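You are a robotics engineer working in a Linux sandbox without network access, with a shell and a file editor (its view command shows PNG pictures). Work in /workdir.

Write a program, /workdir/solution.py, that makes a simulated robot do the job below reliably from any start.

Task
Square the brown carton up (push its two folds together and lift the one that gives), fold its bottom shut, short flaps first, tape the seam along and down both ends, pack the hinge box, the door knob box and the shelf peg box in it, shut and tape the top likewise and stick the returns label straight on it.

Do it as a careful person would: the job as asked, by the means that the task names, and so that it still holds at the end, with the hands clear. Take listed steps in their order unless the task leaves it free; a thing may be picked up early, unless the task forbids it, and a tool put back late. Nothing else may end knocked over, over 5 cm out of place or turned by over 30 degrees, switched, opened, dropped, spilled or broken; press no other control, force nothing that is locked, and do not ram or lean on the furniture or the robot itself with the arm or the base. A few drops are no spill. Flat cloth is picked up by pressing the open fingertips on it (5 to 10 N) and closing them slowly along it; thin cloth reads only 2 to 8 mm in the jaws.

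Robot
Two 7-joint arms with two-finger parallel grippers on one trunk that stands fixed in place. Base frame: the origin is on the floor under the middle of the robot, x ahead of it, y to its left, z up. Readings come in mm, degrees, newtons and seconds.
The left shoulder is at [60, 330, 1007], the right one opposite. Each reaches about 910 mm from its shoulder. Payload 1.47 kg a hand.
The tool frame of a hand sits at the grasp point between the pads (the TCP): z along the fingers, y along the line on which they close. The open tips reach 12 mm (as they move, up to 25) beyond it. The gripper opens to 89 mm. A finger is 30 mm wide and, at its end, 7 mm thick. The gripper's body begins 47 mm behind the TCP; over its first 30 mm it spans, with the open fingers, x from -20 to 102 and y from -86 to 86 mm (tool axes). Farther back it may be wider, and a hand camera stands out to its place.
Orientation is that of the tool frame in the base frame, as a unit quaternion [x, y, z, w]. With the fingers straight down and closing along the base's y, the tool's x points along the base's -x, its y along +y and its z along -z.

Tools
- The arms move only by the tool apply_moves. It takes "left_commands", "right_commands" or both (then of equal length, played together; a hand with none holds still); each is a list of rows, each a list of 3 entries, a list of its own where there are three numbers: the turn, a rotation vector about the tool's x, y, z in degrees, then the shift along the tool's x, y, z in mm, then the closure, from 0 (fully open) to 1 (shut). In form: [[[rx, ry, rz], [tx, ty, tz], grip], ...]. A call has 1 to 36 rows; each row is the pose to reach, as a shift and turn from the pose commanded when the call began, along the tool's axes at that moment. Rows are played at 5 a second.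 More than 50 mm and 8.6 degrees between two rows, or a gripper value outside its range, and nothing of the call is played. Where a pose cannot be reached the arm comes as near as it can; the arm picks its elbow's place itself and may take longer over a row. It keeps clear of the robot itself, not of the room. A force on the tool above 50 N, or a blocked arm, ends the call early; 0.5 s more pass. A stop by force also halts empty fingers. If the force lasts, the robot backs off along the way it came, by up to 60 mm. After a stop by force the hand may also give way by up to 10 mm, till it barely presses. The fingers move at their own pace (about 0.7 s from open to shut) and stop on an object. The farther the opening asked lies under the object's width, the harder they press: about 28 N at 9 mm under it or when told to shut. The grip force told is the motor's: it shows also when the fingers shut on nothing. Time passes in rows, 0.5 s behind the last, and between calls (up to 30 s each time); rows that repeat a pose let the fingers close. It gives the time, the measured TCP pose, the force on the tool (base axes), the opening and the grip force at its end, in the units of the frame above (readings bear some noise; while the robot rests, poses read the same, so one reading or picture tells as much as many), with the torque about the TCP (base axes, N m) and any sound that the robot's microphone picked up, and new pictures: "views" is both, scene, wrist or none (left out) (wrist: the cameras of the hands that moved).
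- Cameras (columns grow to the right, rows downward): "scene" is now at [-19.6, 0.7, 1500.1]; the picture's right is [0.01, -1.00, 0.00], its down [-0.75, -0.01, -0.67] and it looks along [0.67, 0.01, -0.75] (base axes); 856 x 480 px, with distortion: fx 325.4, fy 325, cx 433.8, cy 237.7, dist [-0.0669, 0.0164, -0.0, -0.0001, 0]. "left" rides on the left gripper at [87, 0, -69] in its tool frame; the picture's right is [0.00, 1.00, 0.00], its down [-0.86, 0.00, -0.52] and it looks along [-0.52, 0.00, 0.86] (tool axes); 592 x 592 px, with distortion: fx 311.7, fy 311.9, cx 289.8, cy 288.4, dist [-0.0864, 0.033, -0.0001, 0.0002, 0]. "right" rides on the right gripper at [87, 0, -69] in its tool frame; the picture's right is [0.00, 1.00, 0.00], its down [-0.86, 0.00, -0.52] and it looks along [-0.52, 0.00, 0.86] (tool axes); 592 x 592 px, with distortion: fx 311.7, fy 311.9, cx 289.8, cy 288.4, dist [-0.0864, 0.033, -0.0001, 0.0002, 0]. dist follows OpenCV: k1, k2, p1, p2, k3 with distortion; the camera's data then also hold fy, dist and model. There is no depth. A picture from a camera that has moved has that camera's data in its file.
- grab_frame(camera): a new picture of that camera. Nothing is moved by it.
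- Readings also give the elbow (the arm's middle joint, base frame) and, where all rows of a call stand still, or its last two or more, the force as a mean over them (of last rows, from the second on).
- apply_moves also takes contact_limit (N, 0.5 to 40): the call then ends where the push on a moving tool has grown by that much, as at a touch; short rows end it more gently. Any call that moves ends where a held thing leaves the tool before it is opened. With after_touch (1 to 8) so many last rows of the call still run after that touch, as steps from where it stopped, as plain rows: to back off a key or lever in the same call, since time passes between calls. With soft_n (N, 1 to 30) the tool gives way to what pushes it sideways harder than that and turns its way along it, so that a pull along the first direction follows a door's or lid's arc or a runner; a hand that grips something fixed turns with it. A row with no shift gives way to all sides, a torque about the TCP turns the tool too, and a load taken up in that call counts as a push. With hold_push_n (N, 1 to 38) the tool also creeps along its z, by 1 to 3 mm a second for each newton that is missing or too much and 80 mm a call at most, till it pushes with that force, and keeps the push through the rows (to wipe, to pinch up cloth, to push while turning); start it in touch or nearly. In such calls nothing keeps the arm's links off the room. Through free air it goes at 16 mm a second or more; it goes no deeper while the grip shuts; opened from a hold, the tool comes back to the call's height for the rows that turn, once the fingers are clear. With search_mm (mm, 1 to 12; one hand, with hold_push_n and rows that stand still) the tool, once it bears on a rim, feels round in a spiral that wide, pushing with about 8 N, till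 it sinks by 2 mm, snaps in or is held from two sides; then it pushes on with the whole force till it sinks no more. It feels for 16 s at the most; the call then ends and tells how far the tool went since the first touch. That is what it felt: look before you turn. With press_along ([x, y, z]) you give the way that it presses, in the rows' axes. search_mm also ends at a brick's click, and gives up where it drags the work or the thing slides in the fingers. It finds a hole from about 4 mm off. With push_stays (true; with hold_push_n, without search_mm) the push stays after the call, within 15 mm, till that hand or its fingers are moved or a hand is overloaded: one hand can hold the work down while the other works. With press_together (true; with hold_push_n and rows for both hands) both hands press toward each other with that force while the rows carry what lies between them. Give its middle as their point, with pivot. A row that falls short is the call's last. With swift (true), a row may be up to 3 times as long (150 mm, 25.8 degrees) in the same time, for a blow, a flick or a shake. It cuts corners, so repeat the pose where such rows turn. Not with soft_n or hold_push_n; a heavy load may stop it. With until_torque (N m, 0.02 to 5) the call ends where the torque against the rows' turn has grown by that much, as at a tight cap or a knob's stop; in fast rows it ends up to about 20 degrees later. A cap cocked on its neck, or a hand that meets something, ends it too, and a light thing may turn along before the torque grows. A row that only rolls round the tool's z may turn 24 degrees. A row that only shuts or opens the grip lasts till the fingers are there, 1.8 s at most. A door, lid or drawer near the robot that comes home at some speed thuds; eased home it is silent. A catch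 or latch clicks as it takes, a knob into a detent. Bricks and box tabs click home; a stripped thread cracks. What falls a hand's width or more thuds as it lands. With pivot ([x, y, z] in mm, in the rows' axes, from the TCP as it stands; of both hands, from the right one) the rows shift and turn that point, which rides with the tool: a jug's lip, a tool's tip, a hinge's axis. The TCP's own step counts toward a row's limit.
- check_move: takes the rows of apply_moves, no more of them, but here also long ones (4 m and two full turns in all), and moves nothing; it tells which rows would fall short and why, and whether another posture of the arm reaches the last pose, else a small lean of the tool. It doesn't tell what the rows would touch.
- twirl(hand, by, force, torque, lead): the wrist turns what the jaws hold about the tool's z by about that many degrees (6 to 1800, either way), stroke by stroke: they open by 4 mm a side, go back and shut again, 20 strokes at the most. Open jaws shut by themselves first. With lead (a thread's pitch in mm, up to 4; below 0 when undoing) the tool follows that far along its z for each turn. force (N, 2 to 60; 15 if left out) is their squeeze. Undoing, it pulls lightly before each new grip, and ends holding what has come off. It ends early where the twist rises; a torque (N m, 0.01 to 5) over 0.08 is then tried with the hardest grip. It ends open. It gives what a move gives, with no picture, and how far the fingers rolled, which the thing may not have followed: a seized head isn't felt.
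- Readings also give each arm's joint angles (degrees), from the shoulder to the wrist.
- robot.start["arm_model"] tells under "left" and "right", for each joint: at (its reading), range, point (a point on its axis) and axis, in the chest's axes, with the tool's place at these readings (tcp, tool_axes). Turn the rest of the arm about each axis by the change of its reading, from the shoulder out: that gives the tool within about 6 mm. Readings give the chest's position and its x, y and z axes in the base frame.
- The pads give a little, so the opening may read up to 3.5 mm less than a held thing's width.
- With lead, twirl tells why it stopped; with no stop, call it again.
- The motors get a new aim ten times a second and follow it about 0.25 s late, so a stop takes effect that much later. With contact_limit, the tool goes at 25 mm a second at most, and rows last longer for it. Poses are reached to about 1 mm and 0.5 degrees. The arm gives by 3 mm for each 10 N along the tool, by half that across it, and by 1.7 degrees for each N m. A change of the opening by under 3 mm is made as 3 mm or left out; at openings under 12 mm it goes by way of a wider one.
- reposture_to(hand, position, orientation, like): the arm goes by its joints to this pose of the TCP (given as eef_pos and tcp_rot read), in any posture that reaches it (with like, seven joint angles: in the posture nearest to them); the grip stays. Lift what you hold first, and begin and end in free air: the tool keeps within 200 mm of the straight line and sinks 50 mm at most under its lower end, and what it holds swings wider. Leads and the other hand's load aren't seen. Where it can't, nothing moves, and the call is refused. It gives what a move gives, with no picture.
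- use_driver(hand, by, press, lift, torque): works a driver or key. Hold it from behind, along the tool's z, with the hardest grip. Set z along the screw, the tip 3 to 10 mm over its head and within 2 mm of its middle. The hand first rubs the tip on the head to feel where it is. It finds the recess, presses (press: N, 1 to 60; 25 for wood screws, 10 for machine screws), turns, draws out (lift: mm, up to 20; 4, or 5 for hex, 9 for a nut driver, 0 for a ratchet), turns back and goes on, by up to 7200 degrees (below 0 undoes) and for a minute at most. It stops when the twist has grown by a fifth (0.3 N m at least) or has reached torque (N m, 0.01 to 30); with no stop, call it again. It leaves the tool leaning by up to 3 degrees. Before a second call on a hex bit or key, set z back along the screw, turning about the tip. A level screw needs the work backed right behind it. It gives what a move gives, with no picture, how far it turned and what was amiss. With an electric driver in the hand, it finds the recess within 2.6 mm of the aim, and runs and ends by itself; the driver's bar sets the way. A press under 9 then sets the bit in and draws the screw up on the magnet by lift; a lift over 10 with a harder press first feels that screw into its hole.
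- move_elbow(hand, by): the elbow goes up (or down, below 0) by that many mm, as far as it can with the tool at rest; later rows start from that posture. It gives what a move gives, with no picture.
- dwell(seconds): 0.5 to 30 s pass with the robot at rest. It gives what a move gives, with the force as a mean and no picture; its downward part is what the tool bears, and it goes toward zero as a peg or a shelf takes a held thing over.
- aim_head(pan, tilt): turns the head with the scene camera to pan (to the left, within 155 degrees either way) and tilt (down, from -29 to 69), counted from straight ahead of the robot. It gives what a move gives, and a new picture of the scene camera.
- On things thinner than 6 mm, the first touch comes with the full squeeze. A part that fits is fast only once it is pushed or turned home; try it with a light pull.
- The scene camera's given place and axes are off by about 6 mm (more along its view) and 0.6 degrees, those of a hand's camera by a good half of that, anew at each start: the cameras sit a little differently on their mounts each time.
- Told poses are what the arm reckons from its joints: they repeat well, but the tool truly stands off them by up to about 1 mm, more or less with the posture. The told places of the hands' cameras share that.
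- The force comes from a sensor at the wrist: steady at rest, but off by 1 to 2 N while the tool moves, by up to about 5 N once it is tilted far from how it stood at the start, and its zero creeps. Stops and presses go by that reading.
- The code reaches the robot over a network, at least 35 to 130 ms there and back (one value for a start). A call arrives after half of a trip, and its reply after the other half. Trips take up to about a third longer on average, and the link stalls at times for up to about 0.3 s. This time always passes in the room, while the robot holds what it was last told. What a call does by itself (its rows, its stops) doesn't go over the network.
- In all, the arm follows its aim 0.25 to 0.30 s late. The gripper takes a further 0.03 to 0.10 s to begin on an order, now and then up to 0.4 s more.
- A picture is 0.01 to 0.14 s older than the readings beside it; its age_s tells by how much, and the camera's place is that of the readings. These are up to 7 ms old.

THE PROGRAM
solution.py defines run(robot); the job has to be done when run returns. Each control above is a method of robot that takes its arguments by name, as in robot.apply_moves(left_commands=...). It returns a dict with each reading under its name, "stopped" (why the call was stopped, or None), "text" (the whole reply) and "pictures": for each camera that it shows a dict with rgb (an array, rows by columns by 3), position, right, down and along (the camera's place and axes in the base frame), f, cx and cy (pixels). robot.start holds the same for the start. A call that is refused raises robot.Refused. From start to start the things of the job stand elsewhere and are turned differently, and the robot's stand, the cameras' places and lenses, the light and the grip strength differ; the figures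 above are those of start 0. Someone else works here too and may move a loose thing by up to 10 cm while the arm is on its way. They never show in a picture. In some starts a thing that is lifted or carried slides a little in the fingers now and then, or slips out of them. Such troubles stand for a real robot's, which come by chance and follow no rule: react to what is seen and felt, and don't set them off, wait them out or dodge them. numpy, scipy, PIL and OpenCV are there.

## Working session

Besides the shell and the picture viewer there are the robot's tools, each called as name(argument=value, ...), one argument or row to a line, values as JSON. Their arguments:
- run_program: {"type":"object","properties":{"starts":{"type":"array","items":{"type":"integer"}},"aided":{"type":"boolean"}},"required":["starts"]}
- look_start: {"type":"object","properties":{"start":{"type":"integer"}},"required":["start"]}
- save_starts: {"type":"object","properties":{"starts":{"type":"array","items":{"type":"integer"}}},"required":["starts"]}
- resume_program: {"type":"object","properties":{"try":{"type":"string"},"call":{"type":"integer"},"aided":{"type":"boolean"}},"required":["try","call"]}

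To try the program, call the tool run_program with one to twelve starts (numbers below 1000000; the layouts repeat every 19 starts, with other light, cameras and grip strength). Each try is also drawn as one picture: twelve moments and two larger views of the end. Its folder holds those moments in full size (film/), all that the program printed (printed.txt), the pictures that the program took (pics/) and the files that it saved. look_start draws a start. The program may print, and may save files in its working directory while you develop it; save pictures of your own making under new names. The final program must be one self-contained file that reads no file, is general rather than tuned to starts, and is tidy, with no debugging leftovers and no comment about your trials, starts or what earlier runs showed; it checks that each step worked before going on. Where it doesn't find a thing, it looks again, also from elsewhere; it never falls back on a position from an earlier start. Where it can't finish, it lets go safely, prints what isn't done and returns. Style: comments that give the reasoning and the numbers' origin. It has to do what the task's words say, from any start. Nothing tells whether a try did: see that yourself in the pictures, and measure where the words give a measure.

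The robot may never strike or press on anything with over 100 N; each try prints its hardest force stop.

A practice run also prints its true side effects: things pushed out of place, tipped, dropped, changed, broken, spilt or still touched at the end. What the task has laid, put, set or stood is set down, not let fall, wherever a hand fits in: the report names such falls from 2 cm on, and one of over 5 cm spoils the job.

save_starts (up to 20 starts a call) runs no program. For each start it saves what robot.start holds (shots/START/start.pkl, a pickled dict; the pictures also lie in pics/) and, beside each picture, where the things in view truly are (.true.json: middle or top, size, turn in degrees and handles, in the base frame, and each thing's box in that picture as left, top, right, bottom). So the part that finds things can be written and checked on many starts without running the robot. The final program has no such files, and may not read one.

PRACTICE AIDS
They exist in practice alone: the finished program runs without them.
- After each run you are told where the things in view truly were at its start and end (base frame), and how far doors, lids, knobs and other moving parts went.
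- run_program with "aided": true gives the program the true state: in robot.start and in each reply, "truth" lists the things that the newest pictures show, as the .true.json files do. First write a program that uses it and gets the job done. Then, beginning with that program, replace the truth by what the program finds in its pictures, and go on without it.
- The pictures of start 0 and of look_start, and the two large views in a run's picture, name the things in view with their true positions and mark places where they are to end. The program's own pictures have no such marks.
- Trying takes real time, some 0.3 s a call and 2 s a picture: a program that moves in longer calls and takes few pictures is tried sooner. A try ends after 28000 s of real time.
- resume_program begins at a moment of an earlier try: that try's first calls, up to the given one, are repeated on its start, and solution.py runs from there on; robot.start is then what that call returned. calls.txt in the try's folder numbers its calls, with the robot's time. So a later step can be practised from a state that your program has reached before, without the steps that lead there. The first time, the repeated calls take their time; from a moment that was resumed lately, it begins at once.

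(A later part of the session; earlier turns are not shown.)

```bash
cd /workdir; cat src/04_vision.py
```

```text
# ---------------------------------------------------------------- seeing

BENCH = 720     # height of the bench top


def ramp(value, none, full):
    return np.clip((value - none) / (full - none), 0, 1)


class View:
    """One picture, its camera's geometry, and maps of the colours that matter."""

    def __init__(self, picture, mount):
        self.picture = picture
        self.mount = mount      # the camera's slip on its mount: 3 shifts, 3 turns
        rows, columns = picture['rgb'].shape[:2]
        # in a hand's square picture the gripper's own body fills the lowest sixth
        self.size = vec(columns, rows * (0.84 if rows == columns else 1))
        self.maps = self.colour_maps()

    def camera(self, mount=None):
        mount = self.mount if mount is None else mount
        axes = np.column_stack([self.picture[name] for name in ('right', 'down', 'along')])
        slip = Rotation.from_rotvec(mount[3:], degrees=True).as_matrix()
        return self.picture['position'] + axes @ mount[:3], axes @ slip

    def pixels(self, points, mount=None):
        place, axes = self.camera(mount)
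        local = (points - place) @ axes
        flat = np.clip(local[..., :2] / np.maximum(local[..., 2:], 1), -3, 3)
        pic, r2 = self.picture, (flat ** 2).sum(-1, keepdims=True)
        k1, k2, _, _, k3 = pic['dist']      # the tangential terms stay far under a pixel
        flat = flat * (1 + r2 * (k1 + r2 * (k2 + r2 * k3)))
        return flat * (pic['f'], pic['fy']) + (pic['cx'], pic['cy'])

    def inside(self, pixels):
        return ((pixels > 3) & (pixels < self.size - 4)).all(-1)

    @staticmethod
    def sample(image, pixels):
        pixels = np.clip(pixels, -9, 9999).astype(np.float32)
        return cv2.remap(image, pixels[..., 0], pixels[..., 1], cv2.INTER_LINEAR)

    def colour_maps(self):
        """0 to 1 per pixel for each colour, with the grey bench as the white balance."""
        rgb = cv2.GaussianBlur(self.picture['rgb'].astype(np.float32), (0, 0), 0.6) + 6
        pixels = self.pixels(plan_points(BENCH, 8))
        seen = self.sample(rgb, pixels)[self.inside(pixels)]
        if len(seen) < 200:
            seen = rgb[::8, ::8].reshape(-1, 3)
        tint = np.ptp(seen, axis=1) / seen.max(1)
        dull = seen[(tint < 0.3) & (seen.mean(1) > 60) & (seen.mean(1) < 200)]
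        grey = np.median(dull, axis=0) if len(dull) else vec(128, 128, 128)
        hue, sat, value = cv2.split(cv2.cvtColor(rgb / grey.astype(np.float32), cv2.COLOR_RGB2HSV))

        def near(middle, half):
            return ramp(np.abs(wrap(hue - middle)), half + 6, half)

        return {'card': near(36, 13) * ramp(sat, 0.08, 0.45) * ramp(value, 0.25, 0.4),
                'red': near(4, 13) * ramp(sat, 0.15, 0.5),
                'green': near(122, 35) * ramp(sat, 0.1, 0.33),
                'blue': near(217, 15) * ramp(sat, 0.22, 0.48),
                'white': ramp(value, 1.05, 1.5) * ramp(sat, 0.35, 0.2),
                'grey': ramp(sat, 0.25, 0.15) * ramp(value, 0.3, 0.5),
                'dark': ramp(value, 0.6, 0.3)}

    def shows(self, colour, points):
        """How much of a colour the picture has at these points in the room."""
        pixels = self.pixels(np.atleast_2d(points)[None] if np.ndim(points) < 3 else points)
        return self.sample(self.maps[colour], pixels) * self.inside(pixels)

    def warmth(self, points):
        """The logarithm of red over blue at these points, which neither shade nor exposure changes."""
        pixels = self.pixels(np.array([points]))
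        rgb = self.sample(self.picture['rgb'].astype(np.float32), pixels)[0] + 6
        return np.where(self.inside(pixels)[0], np.log(rgb[:, 0] / rgb[:, 2]), np.nan)

    def scale(self, place):
        """Pixels for each mm at a place."""
        return self.picture['f'] / norm(place - self.camera()[0])


PLAN_CORNER, PLAN_SIZE, CELL = vec(330, -980), vec(640, 1480), 4    # what the arms can reach


def plan_points(z, cell=CELL):
    y, x = np.meshgrid(np.arange(0, PLAN_SIZE[1], cell), np.arange(0, PLAN_SIZE[0], cell))
    return np.stack([x + PLAN_CORNER[0], y + PLAN_CORNER[1], np.full_like(x, z)], -1)


def raster(parts, corner=PLAN_CORNER, size=PLAN_SIZE):
    """1 in the plan's cells that lie under one of the convex parts."""
    image = np.zeros((size // CELL).astype(int), np.uint8)
    for part in parts:
        cells = np.round((part[:, :2] - corner) / CELL).astype(np.int32)
        cv2.fillConvexPoly(image, cv2.convexHull(cells[:, ::-1].copy()), 1)
    return image


def overhead(views, colour, z):
    """A colour's map on the level z, as the mean of the views whose fingers hide it not."""
    points, total, count = plan_points(z), 0, 0
    for view in views:
        clear = view.inside(view.pixels(points)) - view.shows('dark', points)
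        total, count = total + clear * view.shows(colour, points), count + clear
    return total / np.maximum(count, 0.5)


def block(x, y, z):
    """The corners of a block that spans the three ranges."""
    return vec(*[(a, b, c) for a in x for b in y for c in z])


class Thing:
    """A thing as convex parts. Its state is x, y, yaw and what else shapes it."""

    def __init__(self, parts, colours, state, doubt):
        self.parts = parts                  # the rest of the state -> corners of each part
        self.colours = colours
        self.state = np.array(state, float)
        self.doubt = np.array(doubt, float)     # how far each number may be off
        self.match = 0.0                    # share of its outline that the pictures showed

    place = property(lambda self: vec(*self.state[:2], 0))
    yaw = property(lambda self: self.state[2])
    along = property(lambda self: heading(self.state[2]))
    across = property(lambda self: heading(self.state[2] + 90))

    def at(self, along, across, z):
        return self.place + along * self.along + across * self.across + z * UP

    def put(self, parts):
        """Parts given in its own frame, where they are in the room."""
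        return [self.place + part @ (self.along, self.across, UP) for part in parts]

    def corners(self):
        return self.put(self.parts(*self.state[3:]))

    def moved(self, x, y, yaw, *shape):
        state = (x, y, yaw, *shape, *self.state[3 + len(shape):])
        return Thing(self.parts, self.colours, state, self.doubt)

    def outline(self, view):
        """Points round its silhouette, as weights on its corners, with their outward normals."""
        place, axes = view.camera()
        parts = self.corners()
        local = (np.vstack(parts) - place) @ axes
        flat = local[:, :2] / np.maximum(local[:, 2:], 1) * view.picture['f']
        edges, first = [], 0
        for index, part in enumerate(parts):
            ring = first + cv2.convexHull(flat[first:first + len(part)].astype(np.float32),
                                          returnPoints=False)[:, 0]
            sides = flat[np.roll(ring, -1)] - flat[ring]
            normals = sides[:, ::-1] * (1, -1) / (norm(sides)[:, None] + 1e-9)
            edges.append((index, ring, sides, normals))
            first += len(part)
        weights, outward, one = [], [], np.eye(len(flat))
        for index, ring, sides, normals in edges:
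            for a, b, side, normal in zip(ring, np.roll(ring, -1), sides, normals):
                count = int(min(norm(side) / 4 + 0.5, 30))
                t = (np.arange(count)[:, None] + 0.5) / max(count, 1)
                mix = one[a] * (1 - t) + one[b] * t
                for other, others_ring, _, others_normals in edges:
                    if other != index:
                        beyond = (mix @ flat + 3 * normal)[:, None] - flat[others_ring]
                        mix = mix[((beyond * others_normals).sum(-1) > 0).any(1)]
                weights.append(mix)
                outward.append(np.tile(normal, (len(mix), 1)))
        return np.vstack(weights), np.vstack(outward)

    def edges_in(self, view, reach):
        """Where the picture has the thing's colour end, within reach (mm) of its outline."""
        weights, normals = self.outline(view)
        points = weights @ np.vstack(self.corners())
        pixels = view.pixels(points)
        shown = view.inside(pixels)
        weights, normals, pixels = weights[shown], normals[shown], pixels[shown]
        if not len(pixels):
            return weights, normals, pixels, np.zeros(0)
        span = max(2.5, reach * view.scale(points.mean(0)))
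        offsets = np.arange(-span - 2, span + 2.1, 0.5)
        rays = pixels[:, None] + offsets[:, None] * normals[:, None]
        profile = np.minimum(1, sum(view.sample(view.maps[c], rays) for c in self.colours))
        fall = profile[:, :-6] - profile[:, 6:]     # over three pixels, a blurred edge's width
        best = (fall * (1 - 0.3 * (offsets[3:-3] / span) ** 2)).argmax(1)
        rows, window = np.arange(len(best)), best[:, None] + np.arange(6)
        slope = np.maximum(profile[:, :-1] - profile[:, 1:], 0)[rows[:, None], window] ** 2 + 1e-9
        offset = (slope * (offsets[window] + 0.25)).sum(1) / slope.sum(1)
        return weights, normals, pixels + offset[:, None] * normals, ramp(fall[rows, best], 0.15, 0.5)

    def filling(self, view):
        """The share of its body that shows its first colour; about 0.4 for a printed box."""
        chance = np.random.default_rng(0)
        inner = [chance.dirichlet(np.full(len(part), 0.3), 60) @ part for part in self.corners()]
        return view.shows(self.colours[0], np.vstack(inner)).mean()


def fit(things, views, reach=16, mounts=()):
    """Moves the things' outlines onto the pictures' edges, ignoring what hides them.

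    The given camera mounts, pairs of (slip, doubt), are fitted along with them.
    """
    unknowns = [(thing.state, thing.doubt) for thing in things] + list(mounts)
    before = np.concatenate([values for values, _ in unknowns])
    doubt = np.concatenate([doubt for _, doubt in unknowns])
    cuts = np.cumsum([len(values) for values, _ in unknowns])[:-1]

    def put(numbers):
        for (values, _), new in zip(unknowns, np.split(numbers, cuts)):
            values[:] = new

    def gaps(numbers):
        put(numbers)
        corners = {thing: np.vstack(thing.corners()) for thing in things}
        return np.concatenate([((view.pixels(weights @ corners[thing]) - seen) * normals).sum(1)
                               for thing, view, weights, normals, seen, _ in found])

    now = before.copy()
    for span in np.geomspace(reach, 3, 6):
        found = [(thing, view, *thing.edges_in(view, span)) for thing in things for view in views]
        sharp = np.concatenate([entry[-1] for entry in found])
        gap = gaps(now)
        J = np.column_stack([gaps(now + step) - gap for step in np.diag(doubt / 100)]) * 100
        change = np.zeros(len(now))
        for tolerance in np.geomspace(span / 2, max(span / 8, 0.6), 4):
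            # neighbouring samples share their errors, so each counts for a third
            trust = sharp / (1 + ((gap + J @ change) / tolerance) ** 2) ** 2 / 3
            change = np.linalg.solve(J.T @ (J * trust[:, None]) + np.eye(len(now)),
                                     (before - now) / doubt - J.T @ (trust * gap))
        now += change * doubt
        put(now)
    gap = np.split(np.abs(gaps(now)), np.cumsum([len(entry[-1]) for entry in found]))
    for thing in things:        # an edge agrees within 1.5 pixels or 1.2 mm
        agrees = np.concatenate([entry[-1] * (off < max(1.5, 1.2 * entry[1].scale(thing.at(0, 0, BENCH))))
                                 for entry, off in zip(found, gap) if entry[0] is thing])
        thing.match = agrees.sum() / max(20, len(agrees)) * ramp(max(map(thing.filling, views)), 0.04, 0.16)


def best_fit(guesses, views, reach=16):
    for guess in guesses:
        fit([guess], views, reach)
    return max(guesses, key=lambda guess: guess.match)


def search(thing, views, bench, taken, radius=np.inf):
    """Finds a low thing within a radius: where its colour best fills its shape and ends round it."""
    level = np.vstack(thing.corners())[:, 2].max()
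    seen = overhead(views, thing.colours[0], level) * (raster([bench]) > raster(taken))
    yaws, scores, guesses = range(-180, 180, 10), [], []
    for yaw in yaws:
        shape = raster(thing.moved(0, 0, yaw).corners(), vec(-248, -248), vec(500, 500))
        ring = cv2.dilate(shape, np.ones((9, 9))) - shape
        scores.append(cv2.filter2D(seen, -1, shape / shape.sum() - ring / ring.sum(),
                                   borderType=cv2.BORDER_CONSTANT))
    scores, points = np.array(scores), plan_points(0)
    scores[:, norm(points - thing.place) > radius] = -2
    for _ in range(5):      # look-alikes, such as the white leaflet, lose on their outlines
        index, *cell = np.unravel_index(scores.argmax(), scores.shape)
        guesses.append(thing.moved(*points[tuple(cell)][:2], yaws[index]))
        scores[:, norm(points - guesses[-1].place) < 70] -= 1
    return best_fit(guesses, views)


def bench_top(views):
    """Points that span the largest grey patch, kept off its rim, where the red floor shows."""
    grey = cv2.erode((overhead(views, 'grey', BENCH) > 0.6).astype(np.uint8), np.ones((7, 7)))
    count, patches, stats, _ = cv2.connectedComponentsWithStats(grey)
    require(count > 1, 'the bench is not in view')
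    return plan_points(BENCH)[patches == 1 + stats[1:, cv2.CC_STAT_AREA].argmax()]


# ---------------------------------------------------------------- the things
# Their sizes are measured on the things themselves.

LONG, SHORT, FLAP = 220, 150, 75        # the carton's walls from fold to fold, and its flaps
FLAT_HALF, TUBE_HALF = 187, 126.5       # flat: middle to fold, middle to the flaps' edges
# The long flaps' hinges while it stands on its top flaps, and once it is turned over;
# the short flaps' hinges lie 3 lower, and the shut flaps' face 2 higher.
BOTTOM_RIM, TOP_RIM = BENCH + 177, BENCH + 103
BOXES = {'hinge box': ('blue', 100, 52, 36), 'door knob box': ('green', 70, 45, 38),
         'shelf peg box': ('red', 65, 42, 30)}
LABEL_LENGTH, LABEL_WIDTH, FEEDER_TOP = 114, 76, BENCH + 75
FEEDER = [block((-57, 57), (-38, 38), (FEEDER_TOP,)), block((-34, 84), (-55, 55), (BENCH + 30,))]
HANDLE_HEIGHT = BENCH + 29
ROLLER = vec(239.5, -34, 0)             # in the gun's frame, from the handle's middle


def disc(x, y, z, radius):
    return vec(*[vec(x, y, z) + radius * heading(a) for a in range(0, 360, 15)])


GUN = [block((-58, 72), (-11, 11), (BENCH,)), disc(130, 27, BENCH, 56),
       block((60, 250), (-50, 0), (BENCH,))]


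def flat_carton():
    """Its yaw runs from the fold beside the upper short wall to the other fold."""
    parts = [block((-FLAT_HALF, FLAT_HALF), (-50, 50), (1, 10)),
             block((-33, 183), (-TUBE_HALF, TUBE_HALF), (9, 13)),
             block((-183, 33), (-TUBE_HALF, TUBE_HALF), (0, 4)),
             block((-183, -39), (-124, 124), (4, 10)), block((39, 183), (-124, 124), (2, 8))]
    return Thing(lambda: [part + BENCH * UP for part in parts], ['card'], (0, 0, 0), (20, 20, 8))


def lying_tube(place, yaw, skew):
    """Its place is the middle of the long wall that it lies on."""
    def parts(skew):
        wall = vec(cos(skew), 0, sin(skew))
        return [block((-LONG / 2 - 2, LONG / 2 + 2), (-TUBE_HALF, TUBE_HALF), (-2, SHORT + 3))
                @ (X, Y, wall) + (BENCH + 4) * UP]
    return Thing(parts, ['card'], (*place[:2], yaw, skew), (20, 20, 8, 15))


def standing_carton(rim, place, yaw, skew=90, flaps=(0, 0, 0, 0)):
    """Its yaw runs along the seam, away from the robot. The upper flaps are the near and far
    short ones, then the left and right long ones; at 0 they stand up, at 90 they are shut."""
    def parts(skew, *flaps):
        short, end, card = heading(skew), heading(skew - 90), 4 / max(sin(skew), 0.3)
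        walls = block(vec(-1, 1) * (LONG / 2 + card), vec(-1, 1) * (SHORT / 2 + card), (BENCH, rim))
        hinges = [(side * 112 * X + (rim - 3) * UP, side * end, 72 * short) for side in (-1, 1)]
        hinges += [(side * 77 * short + rim * UP, side * Y, 108 * X) for side in (1, -1)]
        return [walls @ (X, short, UP)] + [
            hinge + block((-1, 1), (0, FLAP), (-2, 2))
            @ (half, UP * cos(fold) - out * sin(fold), out * cos(fold) + UP * sin(fold))
            for (hinge, out, half), fold in zip(hinges, flaps)]
    return Thing(parts, ['card'], (*place[:2], yaw, skew, *flaps), (20, 20, 8, 6, 12, 12, 12, 12))


def small_box(name, floor=BENCH):
    colour, length, width, height = BOXES[name]
    body = block((-length / 2, length / 2), (-width / 2, width / 2), (floor, floor + height))
    return Thing(lambda: [body], [colour, 'white'], (0, 0, 0), (15, 15, 20))


def label_sheet(z):
    sheet = block((-LABEL_LENGTH / 2, LABEL_LENGTH / 2), (-LABEL_WIDTH / 2, LABEL_WIDTH / 2), (z,))
    return Thing(lambda: [sheet], ['white'], (0, 0, 0), (15, 15, 10))


HANDLE, HUB = block((-57.5, 72), (-10, 10), (-15, 15)), disc(130, 25.5, 25.5, 36.5)


def tape_gun():
    """Its red parts: the handle, whose middle is its place, and the roll's hub."""
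    parts = [part + HANDLE_HEIGHT * UP for part in (HANDLE, HUB)]
    return Thing(lambda: parts, ['red'], (0, 0, 0), (15, 15, 8))


def gun_grip(x, z, pitch=47, twist=0):
    """The tool's pose in the gun's frame. The gun is held slantwise from behind, its handle against
    the palm, which bears its weight; it can slide and droop between the pads, and twist a little."""
    return vec(x, 0, z), turn(UP, -twist) @ frame(vec(sin(pitch), 0, -cos(pitch)), X)


def held_gun(pose, z):
    """The red parts in a hand. Its state ends with the camera's sideways error and the grip."""
    def parts(error, *grip):
        place, R = gun_grip(*grip)
        return [pose[0] + (part - place - error * Y) @ R @ pose[1].T for part in (HANDLE, HUB)]
    return Thing(parts, ['red'], (0, 0, 0, 0, 33, z, 47, 0), (0.01, 0.01, 0.01, 3, 8, 8, 8, 3))


def fallen_gun(handle, twist, roll):
    """The handle and the tape roll of a gun that lies rolled by quarter turns about its handle.
    On edge it rests on the handle's end, and on its nose or its tape roll."""
    pitch, height = {0: (0, 29), 90: (7, 18), 180: (0, 26), 270: (21, 30)}[roll]

    def parts(roll):
        R = turn(Y, -pitch) @ turn(X, roll)
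        return [part @ R.T + (BENCH + height) * UP
                for part in (HANDLE, np.vstack([disc(130, 27, z, 56) for z in (-25, 25)]))]
    return Thing(parts, ['red', 'card'], (*handle.place[:2], handle.yaw + twist, roll), (15, 15, 8, 2))
```

```bash
cd /workdir; cat src/05_plan.py src/06_hands.py
```

```text
# ---------------------------------------------------------------- where to work

def patch(along, across):
    return block(along, across, (0,))


def room_round(parts):
    """For each cell of the plan, its distance from the parts; below 0 inside them."""
    filled = raster(parts)
    outside, inside = (cv2.distanceTransform(image, cv2.DIST_L2, 5) for image in (1 - filled, filled))
    return CELL * (np.minimum(outside, 999) - inside)


def least(room, parts, places=np.zeros((1, 3))):
    """The least value of a plan under the parts, for each of the places that they are moved to."""
    corner = np.vstack(parts).min(0)[:2]
    cells = np.argwhere(raster(parts, corner, vec(900, 900))[::2, ::2]) * 2
    cells = cells + ((places[:, None, :2] + corner - PLAN_CORNER) / CELL).round().astype(int)
    cells = np.clip(cells, 0, np.array(room.shape) - 1)
    return room[cells[..., 0], cells[..., 1]].min(1)


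class Site(Thing):
    """The room that a step takes on the bench, about the thing that it works on."""
    MARGIN = 25

    def __init__(self, room, stand, reach, aside=-np.inf):
        super().__init__(lambda: room, [], (0, 0, 0), ())
        self.stand = stand      # what has to lie on the bench
        self.reach = reach      # a hand, where it has to get, and how far from its shoulder that may be
        self.aside = aside      # how far its axis has to pass to the left of the right shoulder

    def choose(self, wish, yaws, obstacles, bench, arms):
        """Takes the pose nearest to the wish (x, y, yaw) that leaves it room and is in reach."""
        room, off_bench = room_round(obstacles), room_round([bench])
        offsets = np.arange(-240, 241, 12)
        places = vec(*[(wish[0] + x, wish[1] + y, 0) for x in offsets for y in offsets])
        choices = []
        for yaw in yaws:
            self.state[:] = 0, 0, yaw
            lack = (np.maximum(0, self.MARGIN - least(room, self.corners(), places))
                    + np.maximum(0, -least(-off_bench, self.put([self.stand]), places)))
            lack += np.maximum(0, self.aside - (places - arms[RIGHT].shoulder) @ self.across)
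            for hand, along, across, limit in self.reach:
                span = places + self.at(along, across, 0) - at_height(arms[hand].shoulder, 0)
                lack += np.maximum(0, norm(span) - limit)
            cost = 20 * lack + norm(places[:, :2] - wish[:2]) + 2 * abs(wrap(yaw - wish[2]))
            choices.append((cost.min(), *places[cost.argmin(), :2], yaw))
        self.state[:] = min(choices)[1:]
        return self


def squaring_site():
    """The flat carton, a hand at each fold, and the left hand coming for its near flap."""
    return Site([patch((-FLAT_HALF, FLAT_HALF), (-TUBE_HALF, TUBE_HALF)),
                 patch((-245, -FLAT_HALF), (-100, 25)), patch((FLAT_HALF, 250), (-20, 20)),
                 patch((-230, 0), (-280, -120))],
                patch((-200, 200), (-40, 40)),
                [(LEFT, -200, 0, 725), (RIGHT, 200, 0, 715), (LEFT, 0, -121, 820)])


def shearing_site():
    """The standing carton, its far wall held while the near one swings from side to side."""
    far = patch((-115, 115), (79, 79))
    swings = [np.vstack([far, far - (SHORT + 8) * heading(skew)]) for skew in (35, 65, 90, 115, 145)]
    return Site(swings, patch((-110, 110), (-55, 79)), [(LEFT, -80, 77, 750), (RIGHT, 200, 0, 650)])


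def taping_site():
    """The standing carton, and the gun's nose beyond both ends of its seam. The right wrist runs
    170 beside the seam and cannot come within 210 of its shoulder; the carton may turn a little."""
    return Site([patch((-120, 120), (-90, 90)), patch((-260, 170), (-35, 35))],
                patch((-65, 65), (-45, 45)), [(LEFT, -60, 30, 720), (RIGHT, 112, 0, 690)], 432)


def packing_site():
    """The carton as it turns over, the left hand beside it, and that hand's reach into it."""
    return Site([patch((-150, 150), (-80, 80)), patch((-30, 30), (80, 170))],
                patch((-85, 85), (-70, 70)), [(LEFT, 33, 6, 725)])


def hand_room(grasp, parts):
    """The least distance of the fingers, the knuckles and the body from what stands as high as they."""
    place, R, grip = grasp
    half = (1 - grip) * FULL_OPENING / 2
    hand = Thing(None, [], (*place[:2], yaw_of(R[:, 0])), ())
    return min(least(room_round([part for part in parts if part[:, 2].max() > place[2] + height]),
                     hand.put([patch(along, (-across, across))]))[0]
               for along, across, height in (((-16, 16), half + 14, -22), ((-18, 18), 50 + 0.8 * half, 20),
                                             ((-25, 105), 45, 50)))


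def parking_site():
    """A small box, and the open fingers on either side of it."""
    return Site([patch((-50, 50), (-30, 30)), patch((-15, 15), (-65, 65))],
                patch((-60, 60), (-40, 40)), [(LEFT, 0, 0, 690)])


# ---------------------------------------------------------------- how the hands meet the work

def leaning(towards, degrees, camera_side):
    """Fingers down, their tips ahead in a level direction."""
    return frame(towards * sin(degrees) - UP * cos(degrees), camera_side)


def riding(pose, thing, goal):
    """The way of a hand that keeps its hold while a thing slides and turns to a goal."""
    return [shifted(swung(pose, thing.place, UP, wrap(goal.yaw - thing.yaw) * share),
                    (goal.place - thing.place) * share) for share in np.linspace(0, 1, 9)]


def is_at(thing, goal, distance, degrees):
    return norm(thing.place - goal.place) < distance and abs(wrap(thing.yaw - goal.yaw)) < degrees


def squaring_ways(flat, left_tip, right_tip, give=0.7):
    """The left tips stay behind their fold; the right ones ride up with the fold that gives.
    Each arm gives way by `give` mm for each newton of the push."""
    ways = {LEFT: [], RIGHT: []}
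    # The creases start at 16 to 24 N and need less as the lever grows. The fingers lean away
    # from the rising walls, and both hands drift to the right to make room for the left one's
    # lean. The right tips stay in the notch of the corner: 8 lower, the step in the fingers'
    # backs would come to stand on the wall's edge.
    for skew, push, left_lean, right_lean in (
            (2.5, 29, 7, 8), (4, 29, 7, 8), (8, 26, 7, 8), (13, 17, 7, 8), (20, 12, 7, 8), (30, 9, 7, 10),
            (40, 7, 10, 15), (50, 4, 18, 20), (60, 3, 28, 25), (75, 1, 38, 30), (88, 0, 45, 35),
            (96, 0, 48, 35)):
        corner = flat.along * (SHORT * cos(skew) - SHORT) + UP * ((SHORT - 1.5) * sin(skew) - 5.2)
        drift = flat.along * 0.8 * SHORT * (1 - cos(skew))
        ways[LEFT].append(fingertips(
            left_tip + drift + flat.along * push * give + UP * (7 * sin(left_lean) - 0.8),
            leaning(flat.along, left_lean, -flat.across)))
        ways[RIGHT].append(fingertips(right_tip + drift + corner - flat.along * push * give,
                                      leaning(-flat.along, right_lean, flat.across)))
    return ways


def at_flap(hinge, out, fold, radius):
    """Where fingertips meet a flap, and its outer normal there. A flap that leans out
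    is lifted by its edge, with the tips as far under that as when it stands upright."""
    if fold < 0:
        return hinge + FLAP * (UP * cos(fold) - out * sin(fold)) - UP * (FLAP - radius), out
    return hinge + radius * (UP * cos(fold) - out * sin(fold)), out * cos(fold) + UP * sin(fold)


def pushing(place, normal, R):
    """Shut fingers on a face; their tips' edges lie 13 from the middle, and half the card is 2."""
    return fingertips(place + normal * (2 + 13 * abs(normal @ R[:, 0])), R)


def rearward(carton):
    """Back along the seam, but not quite: the wrist cannot turn the camera right at its shoulder."""
    return heading(carton.yaw + 196)


def short_flap_way(carton, rim, hand):
    """Card springs back by about 72 degrees, so a flap folded by 166 stays level. At the end the
    finger lies along the flap and presses on its hinge, which centres a carton that has slid."""
    out, now = -SIDE[hand] * carton.along, min(carton.state[4 if hand == LEFT else 5], 60)
    camera_side = rearward(carton) if hand == LEFT else out
    way = [pushing(*at_flap(carton.place + 112 * out + (rim - 3) * UP, out, fold,
                            np.interp(fold, (120, 166), (56, 51))),
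                   leaning(-out, np.interp(fold, (0, 70, 115, 166), (0, 18, 18, 12)), camera_side))
           for fold in np.linspace(now - 15, 166, 19)]
    return [*way, shifted(way[-1], 4 * out)]


def long_flap_ways(carton, rim):
    """The right hand folds its flap ahead. The left one, a little open, folds its own with the
    outer finger and ends astride the seam, so that it alone holds both flaps down."""
    def left(fold):
        place, normal = at_flap(carton.at(-75, 77, rim), carton.across, fold, 57)
        return fingertips(place + 2 * normal - 17 * carton.across + 4 * UP,
                          leaning(carton.along, 15, rearward(carton)), 34)

    def right(fold):
        return pushing(*at_flap(carton.at(-5, -77, rim), -carton.across, fold, 52),
                       leaning(carton.across, 35, -carton.across))

    start = np.minimum(carton.state[6:], 45) - 8
    keys = np.maximum([start, (-25, -25), (0, 0), (15, 15), (40, 45), (45, 90), (70, 94), (90, 94),
                       (97, 94)], start)
    folds = np.vstack([np.linspace(a, b, 5)[1:] for a, b in zip(keys, keys[1:]) if (a != b).any()])
    return {LEFT: [shifted(left(start[0]), 6 * carton.across), *map(left, folds[:, 0])],
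            RIGHT: [shifted(right(start[1]), -6 * carton.across), *map(right, folds[:, 1])]}


def on_wall(middle, hand, raised, up=UP, half=75):
    """Both open fingertips on a long wall of a carton that lies along x. The hand is raised
    from the wall's normal towards `up`, and rolls on the tips' edges, 13 from their middle."""
    inward = -SIDE[hand] * Y
    R = frame(inward * cos(raised) - up * sin(raised), inward * sin(raised) + up * cos(raised))
    return middle - inward * half + 13 * np.sign(raised) * (up - R[:, 0]) - 13 * R[:, 2], R, 0


def box_grasp(box, name, side, along=0):
    """Across its width, 15 down from its top; the lean lifts the camera clear of the rest."""
    _, _, width, height = BOXES[name]
    side = box.along * np.sign(box.along @ side)
    return fingertips(box.at(along, 0, BENCH + height - 15), leaning(side, 6, side), width + 22)


def pitch_of(R):
    """How far the fingers lean towards the camera's side."""
    return np.degrees(np.arctan2(R[2, 0], -R[2, 2]))


GUN_GRIP = gun_grip(35, 2)
LEG = 45        # how far down each end the roller goes


def gun_grasp(gun):
    axes = turn(UP, gun.yaw)
    return gun.at(0, 0, HANDLE_HEIGHT) + axes @ GUN_GRIP[0], axes @ GUN_GRIP[1], closure(53)


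def carrying(start, goal, carton):
    """The tool's way with the gun, low over the bench and the carton, so that a fall does little harm.
    As the gun turns, its nose is kept from swinging out to the leaflet at the back of the bench."""
    def outline(place, R):
        hull = np.vstack([at_height(point, z) for point in np.vstack(GUN) for z in (-29, 29)])
        return place + (hull - GUN_GRIP[0]) @ GUN_GRIP[1] @ R.T

    top, way = carton.corners()[0][:, 2].max(), []
    limits = np.linspace(*[outline(*pose[:2])[:, 0].max() for pose in (start, goal)], 13)
    for (place, R), limit in zip([start[:2], *between(start, goal, 12)], limits):
        place = place - X * max(0, outline(place, R)[:, 0].max() - limit)
        points = outline(place, R)
        over = (np.abs((points - carton.place) @ turn(UP, carton.yaw))[:, :2] < (165, 135)).all(1)
        way.append((place + UP * max(0, *(np.where(over, top + 35, BENCH + 60) - points[:, 2])), R))
    return way


def taping_ways(grip, carton, top):
    """The tool's ways: down beyond the far end, up that wall and on to the top, along the seam
    and over the near edge, down that wall, away, which cuts the tape, and back over the top.

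    Each point has the roller's middle along the seam and over the top, and how far the handle leans
    towards the robot. The roller's radius is 11.5; it gives by 2.2 mm for each newton from a wall,
    and by 0.8 from the top. It goes lightly over the far edge, where the flaps' ends make a step."""
    def pose(along, over, lean):
        nose = carton.along * sin(lean) - UP * cos(lean)
        axes = np.column_stack([nose, np.cross(nose, carton.across), -carton.across])
        return carton.at(along, 0, top + over) + axes @ (grip[0] - ROLLER), axes @ grip[1]

    return [[pose(*point) for point in track] for track in (
        [(185, 50, 28), (150, 20, 15), (140, -LEG, 8), (133, -LEG, 8)],
        [(110, -LEG, 8), (110, -4, 8), (110, 8, 15)],
        [(100, 8, 15), (92, 3, 17), (80, 2, 20), (45, 2, 25)],
        [(0, 2, 30), (-50, 2, 40), (-100, 2, 45), (-120, 2, 48), (-127, 2, 50), (-135, -3, 51),
         (-138, -8, 52), (-138, -18, 52)],
        [(-118, -18, 52), (-118, -LEG, 52)],
        [(-146, -LEG, 52), (-196, -43, 52), (-220, -20, 52)],
        [(-231, -3, 52), (-231, 62, 47), (90, 62, 28)])]


def label_grip(along, pitch, side):
    """Fingers along a label, one above it and one under it, the camera to its left or right."""
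    return frame(along * cos(pitch) - UP * sin(pitch), side * np.cross(UP, along))
```

```bash
cd /workdir; sed -n 1,430p src/07_job.py
```

```text
# ---------------------------------------------------------------- the job

SHUT = 95, 95, 90, 90       # the four flaps' folds
CARD = 1.5, 6               # what the jaws read on one flap


class Job:
    """The steps. Each starts from what it sees, so that it can be tried again, and checks its end."""

    def __init__(self, robot):
        self.robot, self.body = robot, Body(robot)
        self.mounts = {camera: np.zeros(6) for camera in (*HANDS, 'scene')}
        self.views, self.seen = [], None
        self.bench = self.gun = self.label = self.carton = None
        self.gun_home = self.gun_rest = None
        self.boxes, self.sites = {}, {}

    @property
    def rim(self):
        """The height of the standing carton's upper hinges."""
        return self.carton.corners()[0][:, 2].max()

    # ------------------------------------------------------------ looking

    def look(self, *cameras):
        return [View(self.robot.grab_frame(camera=camera)['pictures'][camera], self.mounts[camera])
                for camera in cameras]

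    def stand_back(self, target, *hands):
        """Takes the hands to their porches, open and pointing at a place, as their cameras then do."""
        self.body.travel({hand: [(PORCH[hand], frame(target - PORCH[hand], self.body.aim[hand][1][:, 0])
                                  @ turn(Y, 5), 0)] for hand in hands})

    def carton_views(self):
        """The carton from three sides; the pictures hold until it is handled."""
        if self.carton is not self.seen:
            self.stand_back(at_height(self.carton.place, BENCH + 90), *HANDS)
            self.views = self.look(LEFT, RIGHT, 'scene')
        return self.views

    def from_above(self, place, height):
        """A picture straight down, which shows a standing flap against the bench."""
        pose = camera_pose(at_height(place, height), place, self.body.outward(RIGHT, place))
        self.body.travel({RIGHT: [(*pose, 0)]})
        return self.look(RIGHT)

    def see_carton(self, *rivals, views=None):
        """Fits the carton as expected or in a rival shape; if none fits well, all round about too."""
        views = self.views = views or self.carton_views()
        shapes = [self.carton, *rivals]
        found = best_fit([shape.moved(*shape.state) for shape in shapes], views, 24)
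        if found.match < 0.45:
            found = best_fit([found] + [
                shape.moved(*(shape.place + 70 * heading(way))[:2], shape.yaw + twist)
                for shape in shapes for way in range(0, 360, 60) for twist in (-15, 15)], views, 40)
        require(found.match > 0.2, 'the carton is not seen')
        self.carton = self.seen = found
        return found

    def expect(self, *flaps):
        """Notes the folds that a move should have given the standing carton's flaps."""
        self.carton = self.carton.moved(*self.carton.state[:4], *flaps)

    def fixtures(self):
        return self.gun.put(GUN) + self.label.put(FEEDER)

    def locate(self, thing, views, taken, radius=np.inf):
        return best_fit([thing.moved(*thing.state), search(thing, views, self.bench, taken, radius)],
                        views, 10)

    def find_again(self, thing, views, taken=()):
        """Someone may have moved it by 100 meanwhile. In the hand's shade a quarter of its outline shows."""
        found = self.locate(thing, views, taken, 140)
        require(found.match > 0.22, 'a thing is not seen where it lay, nor near by')
        return found

    def overviews(self):
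        """Gives ever more pictures of the whole bench, from above and from the head."""
        views = []
        for ahead, aside in ((530, 0), (600, 110), (470, -80)):
            ways = {hand: [] for hand in HANDS}
            for hand, way in ways.items():
                for roll in (0, 50, -50):
                    place = vec(ahead, -115 + SIDE[hand] * (265 + aside), 1190) + 60 * heading(roll)
                    way.append((*camera_pose(place, place - UP + 0.1 * heading(roll), heading(roll)), 0))
            self.body.travel(ways)
            for poses in zip(*ways.values()):
                self.body.move({hand: [pose] for hand, pose in zip(HANDS, poses)})
                views += self.look(*HANDS)
            self.stand_back(vec(620, -150, BENCH), *HANDS)
            views += self.look('scene')
            yield views

    def locate_gun(self, views):
        """After a fall it may lie on any side. Its handle alone looks alike on all of them."""
        gun = self.locate(tape_gun().moved(*self.gun.state[:3]), views, [])
        if gun.match > 0.6:
            return gun
        bar = Thing(lambda: [HANDLE + HANDLE_HEIGHT * UP], ['red'], (0, 0, 0), (15, 15, 8))
        handle = search(bar, views, self.bench, [])
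        fallen = best_fit([fallen_gun(handle, twist, roll)
                           for twist in (0, 180) for roll in (0, 90, 180, 270)], views)
        return fallen if abs(fallen.state[3]) > 45 and fallen.match > gun.match else gun

    def take_stock(self):
        """Finds the loose things anew, after trouble that may have scattered them."""
        for views in self.overviews():
            gun, *boxes = things = [self.locate_gun(views)] + [
                self.locate(box, views, self.fixtures()) for box in self.boxes.values()]
            if gun.match > 0.3:
                self.gun = gun
            self.boxes.update({name: box for name, box in zip(self.boxes, boxes) if box.match > 0.25})
            if min(thing.match for thing in things) > 0.35:
                break

    def survey(self):
        """Finds everything from above, and fits the cameras' mounts by what they all see."""
        self.robot.aim_head(pan=-12, tilt=50)
        mounts = [(self.mounts[hand], vec(2.5, 2.5, 2.5, 0.25, 0.25, 0.25)) for hand in HANDS]
        mounts.append((self.mounts['scene'], vec(4, 4, 7, 0.5, 0.5, 0.5)))
        for views in self.overviews():
            self.bench, taken, things = bench_top(views), [], []
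            for thing in (tape_gun(), flat_carton(), label_sheet(FEEDER_TOP), *map(small_box, BOXES)):
                things.append(search(thing, views, self.bench, taken))
                taken += things[-1].corners() if taken else things[-1].put(GUN)
            fit(things, views, 12, mounts)
            if min(thing.match for thing in things) > 0.4:
                break
        require(min(thing.match for thing in things) > 0.3, 'not all things are seen')
        self.gun, flat, self.label, *boxes = things
        self.boxes = dict(zip(BOXES, boxes))
        self.label.state[2] = wrap(self.label.yaw, 180)     # its free end is towards the robot

        def slots(guess):       # the dark slots between the flaps of the upper two walls
            points = [guess.at(-s, t, BENCH + 10)
                      for s in range(29, 46, 2) for t in (-110, -90, -70, 70, 90, 110)]
            return sum(view.shows('dark', points).sum() for view in views)

        self.carton = max(flat, flat.moved(*flat.place[:2], wrap(flat.yaw + 180)), key=slots)
        self.choose_sites()

    def choose_sites(self):
        """The wishes suit the arms best: folds to the left and right, seam towards the left arm."""
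        def choose(site, wish, yaws, more=()):
            return site.choose(wish, yaws, self.fixtures() + list(more), self.bench, self.body.arms)

        before_label = self.label.put([patch((-210, -100), (-55, 55))])     # the hand that takes it
        self.sites = {'squaring': choose(squaring_site(), self.carton.state, range(-100, -49, 6)),
                      'shearing': choose(shearing_site(), (605, -170, -80), range(-90, -59, 10)),
                      'taping': choose(taping_site(), (605, -170, -35), range(-55, -34, 4), before_label),
                      'packing': choose(packing_site(), (590, -130, 0), (0,))}

    # ------------------------------------------------------------ moves that several steps share

    def come_down(self, ways, height):
        """Brings the hands over their ways' starts and gently down to them."""
        self.body.travel({hand: [shifted(way[0], height * UP), *way] for hand, way in ways.items()})
        touched = self.body.move({hand: way[:1] for hand, way in ways.items()}, step=15, contact_limit=5)
        require(not touched, 'the fingers met something on their way down')

    def rise(self, height, *hands):
        """Up, and a little towards the shoulders, since the reach shortens with the height."""
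        self.body.shift({hand: height * (UP - 0.15 * self.body.outward(hand, self.body.aim[hand][0]))
                         for hand in hands}, step=30)

    def holds(self, widths, *hands):
        return all(widths[0] < self.body.width(hand) < widths[1] for hand in hands)

    def pinch(self, ways):
        """Takes upright flaps from above, at the starts of the ways."""
        self.come_down({hand: [(*way[0][:2], closure(40)), *way] for hand, way in ways.items()}, 55)
        self.body.grip(0, *ways)
        require(self.holds(CARD, *ways), 'the fingers missed a flap')

    def unpinch(self, *hands):
        self.body.grip(30, *hands)
        self.rise(70, *hands)

    def drag(self, hand, thing, goal, over, newtons):
        """Slides a thing to a goal under the fingertips, which start from a pose over it."""
        body = self.body
        self.come_down({hand: riding(over, thing, goal)}, 100)
        body.press(hand, newtons, body.force(hand))
        body.go(hand, *riding(body.aim[hand], thing, goal), step=10, swing=3)
        self.rise(100, hand)

    def let_go(self):
        """After trouble: sets a box down, frees the fingers, rises and puts the gun back."""
        body, self.seen = self.body, None
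        body.settle(*HANDS)
        if LEFT in body.load:
            body.shift({LEFT: (BENCH - body.aim[LEFT][0][2]) * UP}, step=5, contact_limit=2)
            del body.load[LEFT]
        for hand in HANDS:
            if hand not in body.load:
                body.grip(min(FULL_OPENING, body.width(hand) + 16), hand)
            with suppress(Shortfall):       # it may lie under the other arm
                self.rise(np.clip(1030 + 100 * (hand in body.load) - body.aim[hand][0][2], 0, 200), hand)
            if hand == LEFT and RIGHT in body.load:
                self.stand_back(at_height(self.carton.place, BENCH + 90), LEFT)
        if RIGHT in body.load:
            body.travel({RIGHT: [shifted(self.gun_rest, 200 * UP), self.gun_rest]})
            self.return_gun()

    # ------------------------------------------------------------ the small boxes

    def hindrances(self, name):
        others = [part for other, box in self.boxes.items() if other != name for part in box.corners()]
        return others + self.fixtures() + self.carton.corners()

    def roomiest(self, name, poses):
        """The first of the poses that leaves the left hand 8 of room, else the best one."""
        poses = map(self.body.arms[LEFT].within_reach, poses)
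        return max(poses, key=lambda pose: min(8, hand_room(pose, self.hindrances(name))))

    def grasp_for(self, name, side):
        return self.roomiest(name, [box_grasp(self.boxes[name], name, side, along)
                                    for along in (0, -7, 7, -14, 14)])

    def free_place(self, name, twists, needed=()):
        box = self.boxes[name]
        return parking_site().choose(box.state, box.yaw + vec(*twists), [*self.hindrances(name), *needed],
                                     self.bench, self.body.arms)

    def slide_free(self, name, site):
        """By its top, off the middle if that lies under the label's free end."""
        box, (_, length, width, height) = self.boxes[name], BOXES[name]
        sides = [turn(UP, roll) @ self.body.outward(LEFT, box.place)
                 for roll in (0, -40, 40, -80, 80, -120, 120)]
        spots = [box.at(s * length, t * width, BENCH + height + 20)
                 for s in (0, -0.35, 0.35) for t in (0, -0.4, 0.4)]
        over = self.roomiest(name, [fingertips(spot, leaning(side, 6, side), 16 * (spot is spots[0]))
                                    for spot in spots for side in sides])
        self.drag(LEFT, box, site, over, 4)
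        self.boxes[name] = box.moved(*site.state)

    def reach_for_box(self, name, onward):
        """Brings the fingers down beside a box, such that the arm can follow onward(grasp).
        Gives the grasp, or None if the box had to be slid free first or has moved meanwhile."""
        body, box = self.body, self.boxes[name]
        grasps = [grasp for grasp in (self.grasp_for(name, box.along), self.grasp_for(name, -box.along))
                  if pitch_of(grasp[1]) > 3 and abs(body.roll(LEFT, grasp)) < 150]
        roomy = [grasp for grasp in grasps if hand_room(grasp, self.hindrances(name)) >= 0]
        way = body.easiest(LEFT, [[shifted(grasp, 170 * UP), grasp, shifted(grasp, 210 * UP), *onward(grasp)]
                                  for grasp in roomy or grasps])
        body.travel({LEFT: way})
        for height in (55, 0, None):
            self.boxes[name] = self.find_again(self.boxes[name], self.look(LEFT), self.fixtures())
            grasp = self.grasp_for(name, way[0][1][:, 0])
            if height is None or not is_at(self.boxes[name], box, 20, 12):
                break
            site = box if roomy else self.free_place(name, [0])
            if not is_at(site, box, 15, 12):
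                self.slide_free(name, site)
                return None
            body.go(LEFT, shifted(grasp, max(height, 22) * UP), step=25)
            body.go(LEFT, shifted(grasp, height * UP), step=15, contact_limit=4)
        if norm(body.pose(LEFT)[0] - grasp[0]) < 8:
            return grasp
        self.rise(np.clip(900 - body.aim[LEFT][0][2], 0, 150), LEFT)
        return None

    def take_box(self, name, onward):
        """Lifts a box. Gives a function for the tool's pose that has it stand at a place."""
        body = self.body
        grasp = next(filter(None, (self.reach_for_box(name, onward) for _ in range(4))), None)
        require(grasp, 'the fingers found no way down beside it')
        for width in BOXES[name][2:]:       # after a fall it may lie on its side
            body.grip(width - 6, LEFT)      # light enough for a card box
            if self.holds((width - 4, width + 3), LEFT):
                body.load[LEFT] = body.width(LEFT)
                break
        require(LEFT in body.load, 'it is not between the fingers')
        place, R = body.pose(LEFT)
        side, pitch = unit(np.cross(UP, R[:, 1])), pitch_of(R)
        foot = leaning(side, pitch, side).T @ (at_height(self.boxes[name].place, BENCH) - place) * (1, 0, 1)
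        away = unit(self.boxes[name].place - self.label.place)       # from under the label's free end
        body.go(LEFT, shifted(grasp[:2], 10 * UP), shifted(grasp[:2], 30 * UP + 15 * away), step=10)
        self.rise(180, LEFT)

        def setting(place, side, tilt=0):
            R = turn(side, tilt) @ leaning(side, pitch, side)
            return place - R @ foot, R

        return setting

    def set_box_down(self, pose):
        """From 22 over its place, more than it can have slid in the fingers, down to a touch."""
        body = self.body
        body.go(LEFT, shifted(pose, 22 * UP), step=20)
        touched = body.go(LEFT, shifted(pose, -12 * UP), step=3, contact_limit=1.5)
        require(touched, 'it came to rest on nothing')
        body.grip(body.load.pop(LEFT) + 5, LEFT)      # wider, a finger would shove its neighbour
        body.shift({LEFT: -35 * body.aim[LEFT][1][:, 2]}, step=10)

    def clear_the_way(self):
        """Moves aside the boxes that lie where the carton and the hands need room."""
        needed = [part for site in self.sites.values() for part in site.corners()]
        for name in BOXES:
            if least(room_round(needed + self.carton.corners()), self.boxes[name].corners())[0] > 12:
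                continue
            box, site = self.boxes[name], self.free_place(name, (0, -30, 30, -60, 60, 90), needed)
            setting = self.take_box(name, lambda grasp: riding(shifted(grasp, 160 * UP), box, site))
            pose = setting(at_height(site.place, BENCH), site.along * np.sign(
                site.along @ turn(UP, site.yaw - box.yaw) @ self.body.aim[LEFT][1][:, 0]))
            self.body.go(LEFT, shifted(pose, 160 * UP))
            self.set_box_down(pose)
            self.rise(110, LEFT)
            self.boxes[name] = self.find_again(box.moved(*site.state), self.look(LEFT), self.fixtures())
            require(is_at(self.boxes[name], site, 25, 181), f'the {name} is not where it was put')

    def pack(self, name, along, floor):
        """Lays a box across the carton; the hand tilts so that its body stays over the middle."""
        def over():
            return carton.at(0, 12, 960), leaning(-carton.across, 15, -carton.across)

        def way_over(start):    # half way the hand is half turned, the way round that the wrist allows
            half = turn(UP, (body.roll(LEFT, over()) - body.roll(LEFT, start)) / 2)
            return [(at_height((start[0] + over()[0]) / 2, 965), half @ start[1]), over()]

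        body, carton = self.body, self.carton
        if least(room_round(carton.corners()[:1]), self.boxes[name].corners())[0] < -20:
            del self.boxes[name]    # it has slipped from the fingers into the carton
            return
        self.stand_back(at_height(carton.place, BENCH + 90), RIGHT)
        setting = self.take_box(name, lambda grasp: [*way_over(grasp), shifted(over(), -180 * UP)])
        body.go(LEFT, *way_over(body.aim[LEFT]), step=30)
        carton = self.see_carton(views=self.look(LEFT, RIGHT, 'scene'))
        pose = setting(carton.at(along, 6, floor), -carton.across, 5 * np.sign(along))
        body.go(LEFT, over(), (at_height(pose[0], 850), pose[1]), step=20)
        self.set_box_down(pose)
        body.go(LEFT, over())
        packed = carton.moved(*carton.at(along, 6, 0)[:2], carton.yaw + 90)
        face = [packed.at(s, t, floor + BOXES[name][3]) for s in range(-30, 31, 6) for t in range(-18, 19, 6)]
        require(self.look(LEFT)[0].shows(BOXES[name][0], face).mean() > 0.1, 'it is not seen in the carton')
        del self.boxes[name]

    # ------------------------------------------------------------ making up the carton

    def drag_flat(self, site):
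        """Slides the flat carton under the open fingertips, by a sixth of a turn at most."""
        flat = self.carton
        goal = flat.moved(*site.place[:2], flat.yaw + np.clip(wrap(site.yaw - flat.yaw), -60, 60))
        R = frame(-UP, flat.across * np.sign(flat.across[0]))
        self.drag(RIGHT, flat, goal, fingertips(flat.at(30, 0, BENCH + 22), R, FULL_OPENING), 8)
        self.carton = goal

    def see_opening(self):
        """How far the lying carton has opened; once squeezed, it may stay anywhere on the way."""
        carton = self.carton
        if len(carton.state) == 3:
            self.see_carton()
            return 0
        return self.see_carton(*[lying_tube(carton.at(along, 0, 0), carton.yaw, skew)
                                 for along, skew in ((-40, 3), (0, 3), (45, 40), (90, 40))]).state[3]

    def push_tube_back(self, site):
        """Pushes the upper right corner; the tube slides before its creases give."""
        tube, skew = self.carton, self.carton.state[3]
        lag = (tube.place - site.at(-35, 0, 0)) @ tube.along
        if lag > 45:
            corner = tube.at(LONG / 2 + SHORT * cos(skew), 0, BENCH + SHORT * sin(skew) - 5)
            way = [fingertips(corner + along * tube.along, leaning(-tube.along, 8, tube.across))
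                   for along in (28, -lag, 30 - lag)]
            self.come_down({RIGHT: way}, 70)
            self.body.go(RIGHT, *way, step=8, contact_limit=10)
            self.rise(120, RIGHT)
            self.carton = lying_tube(tube.at(-lag, 0, 0), tube.yaw, skew)

    def square_up(self):
        body, site = self.body, self.sites['squaring']
        for _ in range(5):
            skew, flat = self.see_opening(), self.carton
            if skew > 22:
                self.push_tube_back(site)
                return
            if skew:        # it has been squeezed, and has fallen back all but flat
                flat = self.carton = flat_carton().moved(*flat.at(SHORT / 2, 0, 0)[:2], flat.yaw)
            if skew > 6 or is_at(flat, site, 18, 8):
                break
            self.drag_flat(site)
        tips = {hand: flat.at(-SIDE[hand] * (FLAT_HALF + 19), 0, BENCH + 17) for hand in HANDS}
        ways = squaring_ways(flat, *[at_height(tips[hand], BENCH + 4) for hand in HANDS])
        self.come_down({hand: [fingertips(tips[hand], way[0][1]), *way] for hand, way in ways.items()}, 90)
        # The left tips stand on the bench. The right ones stay 5 over it, where they meet the
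        # upper wall's whole edge, and push the carton against the left ones.
        for hand, lift in ((LEFT, 0.5), (RIGHT, 5)):
            body.shift({hand: -24 * UP}, step=1.5, contact_limit=2)
            require(abs(body.tip(hand)[2] - BENCH) < 4.5, 'the fingertips did not reach the bench')
            body.shift({hand: lift * UP})
        unloaded = body.force(RIGHT)

        def push():
            return (body.force(RIGHT) - unloaded) @ flat.along

        body.shift({LEFT: 13 * flat.along}, step=3)
        require(body.shift({RIGHT: -35 * flat.along}, step=3, contact_limit=3), 'no fold was felt')
        tips = body.tip(LEFT), body.tip(RIGHT)
        self.carton = lying_tube(flat.at(-35, 0, 0), flat.yaw, 40)      # as it will spring back
        body.shift({hand: 15 * SIDE[hand] * flat.along for hand in HANDS}, step=3)
        require(push() > 8, 'the fingers slipped off the fold')
        ways = squaring_ways(flat, *tips, min(1, 15 / push()))
        body.move({hand: way[:4] for hand, way in ways.items()}, step=3)
        require(push() > 1.5, 'the fingers slipped off the fold')
        body.move({hand: way[4:] for hand, way in ways.items()}, step=6, swing=4)
        body.move({hand: way[:-6:-1] for hand, way in ways.items()}, step=10, swing=5, contact_limit=12)
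        body.shift({LEFT: -8 * flat.along, RIGHT: 30 * flat.along}, step=6)
        body.shift({LEFT: -20 * flat.along + 60 * UP, RIGHT: 20 * flat.along + 10 * UP}, step=15)
        self.rise(130, *HANDS)
        require(self.see_opening() > 22, 'the carton has not opened')
        self.push_tube_back(site)

    def stand_up(self):
        """Lifts the upper wall's near flap, so that the carton comes to stand on its far flaps."""
        body, site, skew = self.body, self.sites['shearing'], self.carton.state[3]
        middle = site.at(0, 77, 0) - 77 * heading(site.yaw + skew)
        standing = standing_carton(BOTTOM_RIM, middle, site.yaw, skew)
        tube = self.see_carton(standing)
        if len(tube.state) > 4:
            return
        skew = tube.state[3]
        height = SHORT * sin(skew) + 4
        # slantwise from the left, and from above, which keeps the wrist off the bench
        level = frame(tube.across * cos(39) + tube.along * sin(39), tube.along)
        start = tube.at(SHORT * cos(skew) - 80, -121, BENCH + height), turn(tube.along, -22) @ level
        way = []
        for angle in range(10, 91, 5):      # 248 from the pinch to the far flaps' edges
            place = start[0] + (site.at(-80, 77, 0) - start[0]) * angle / 90
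```

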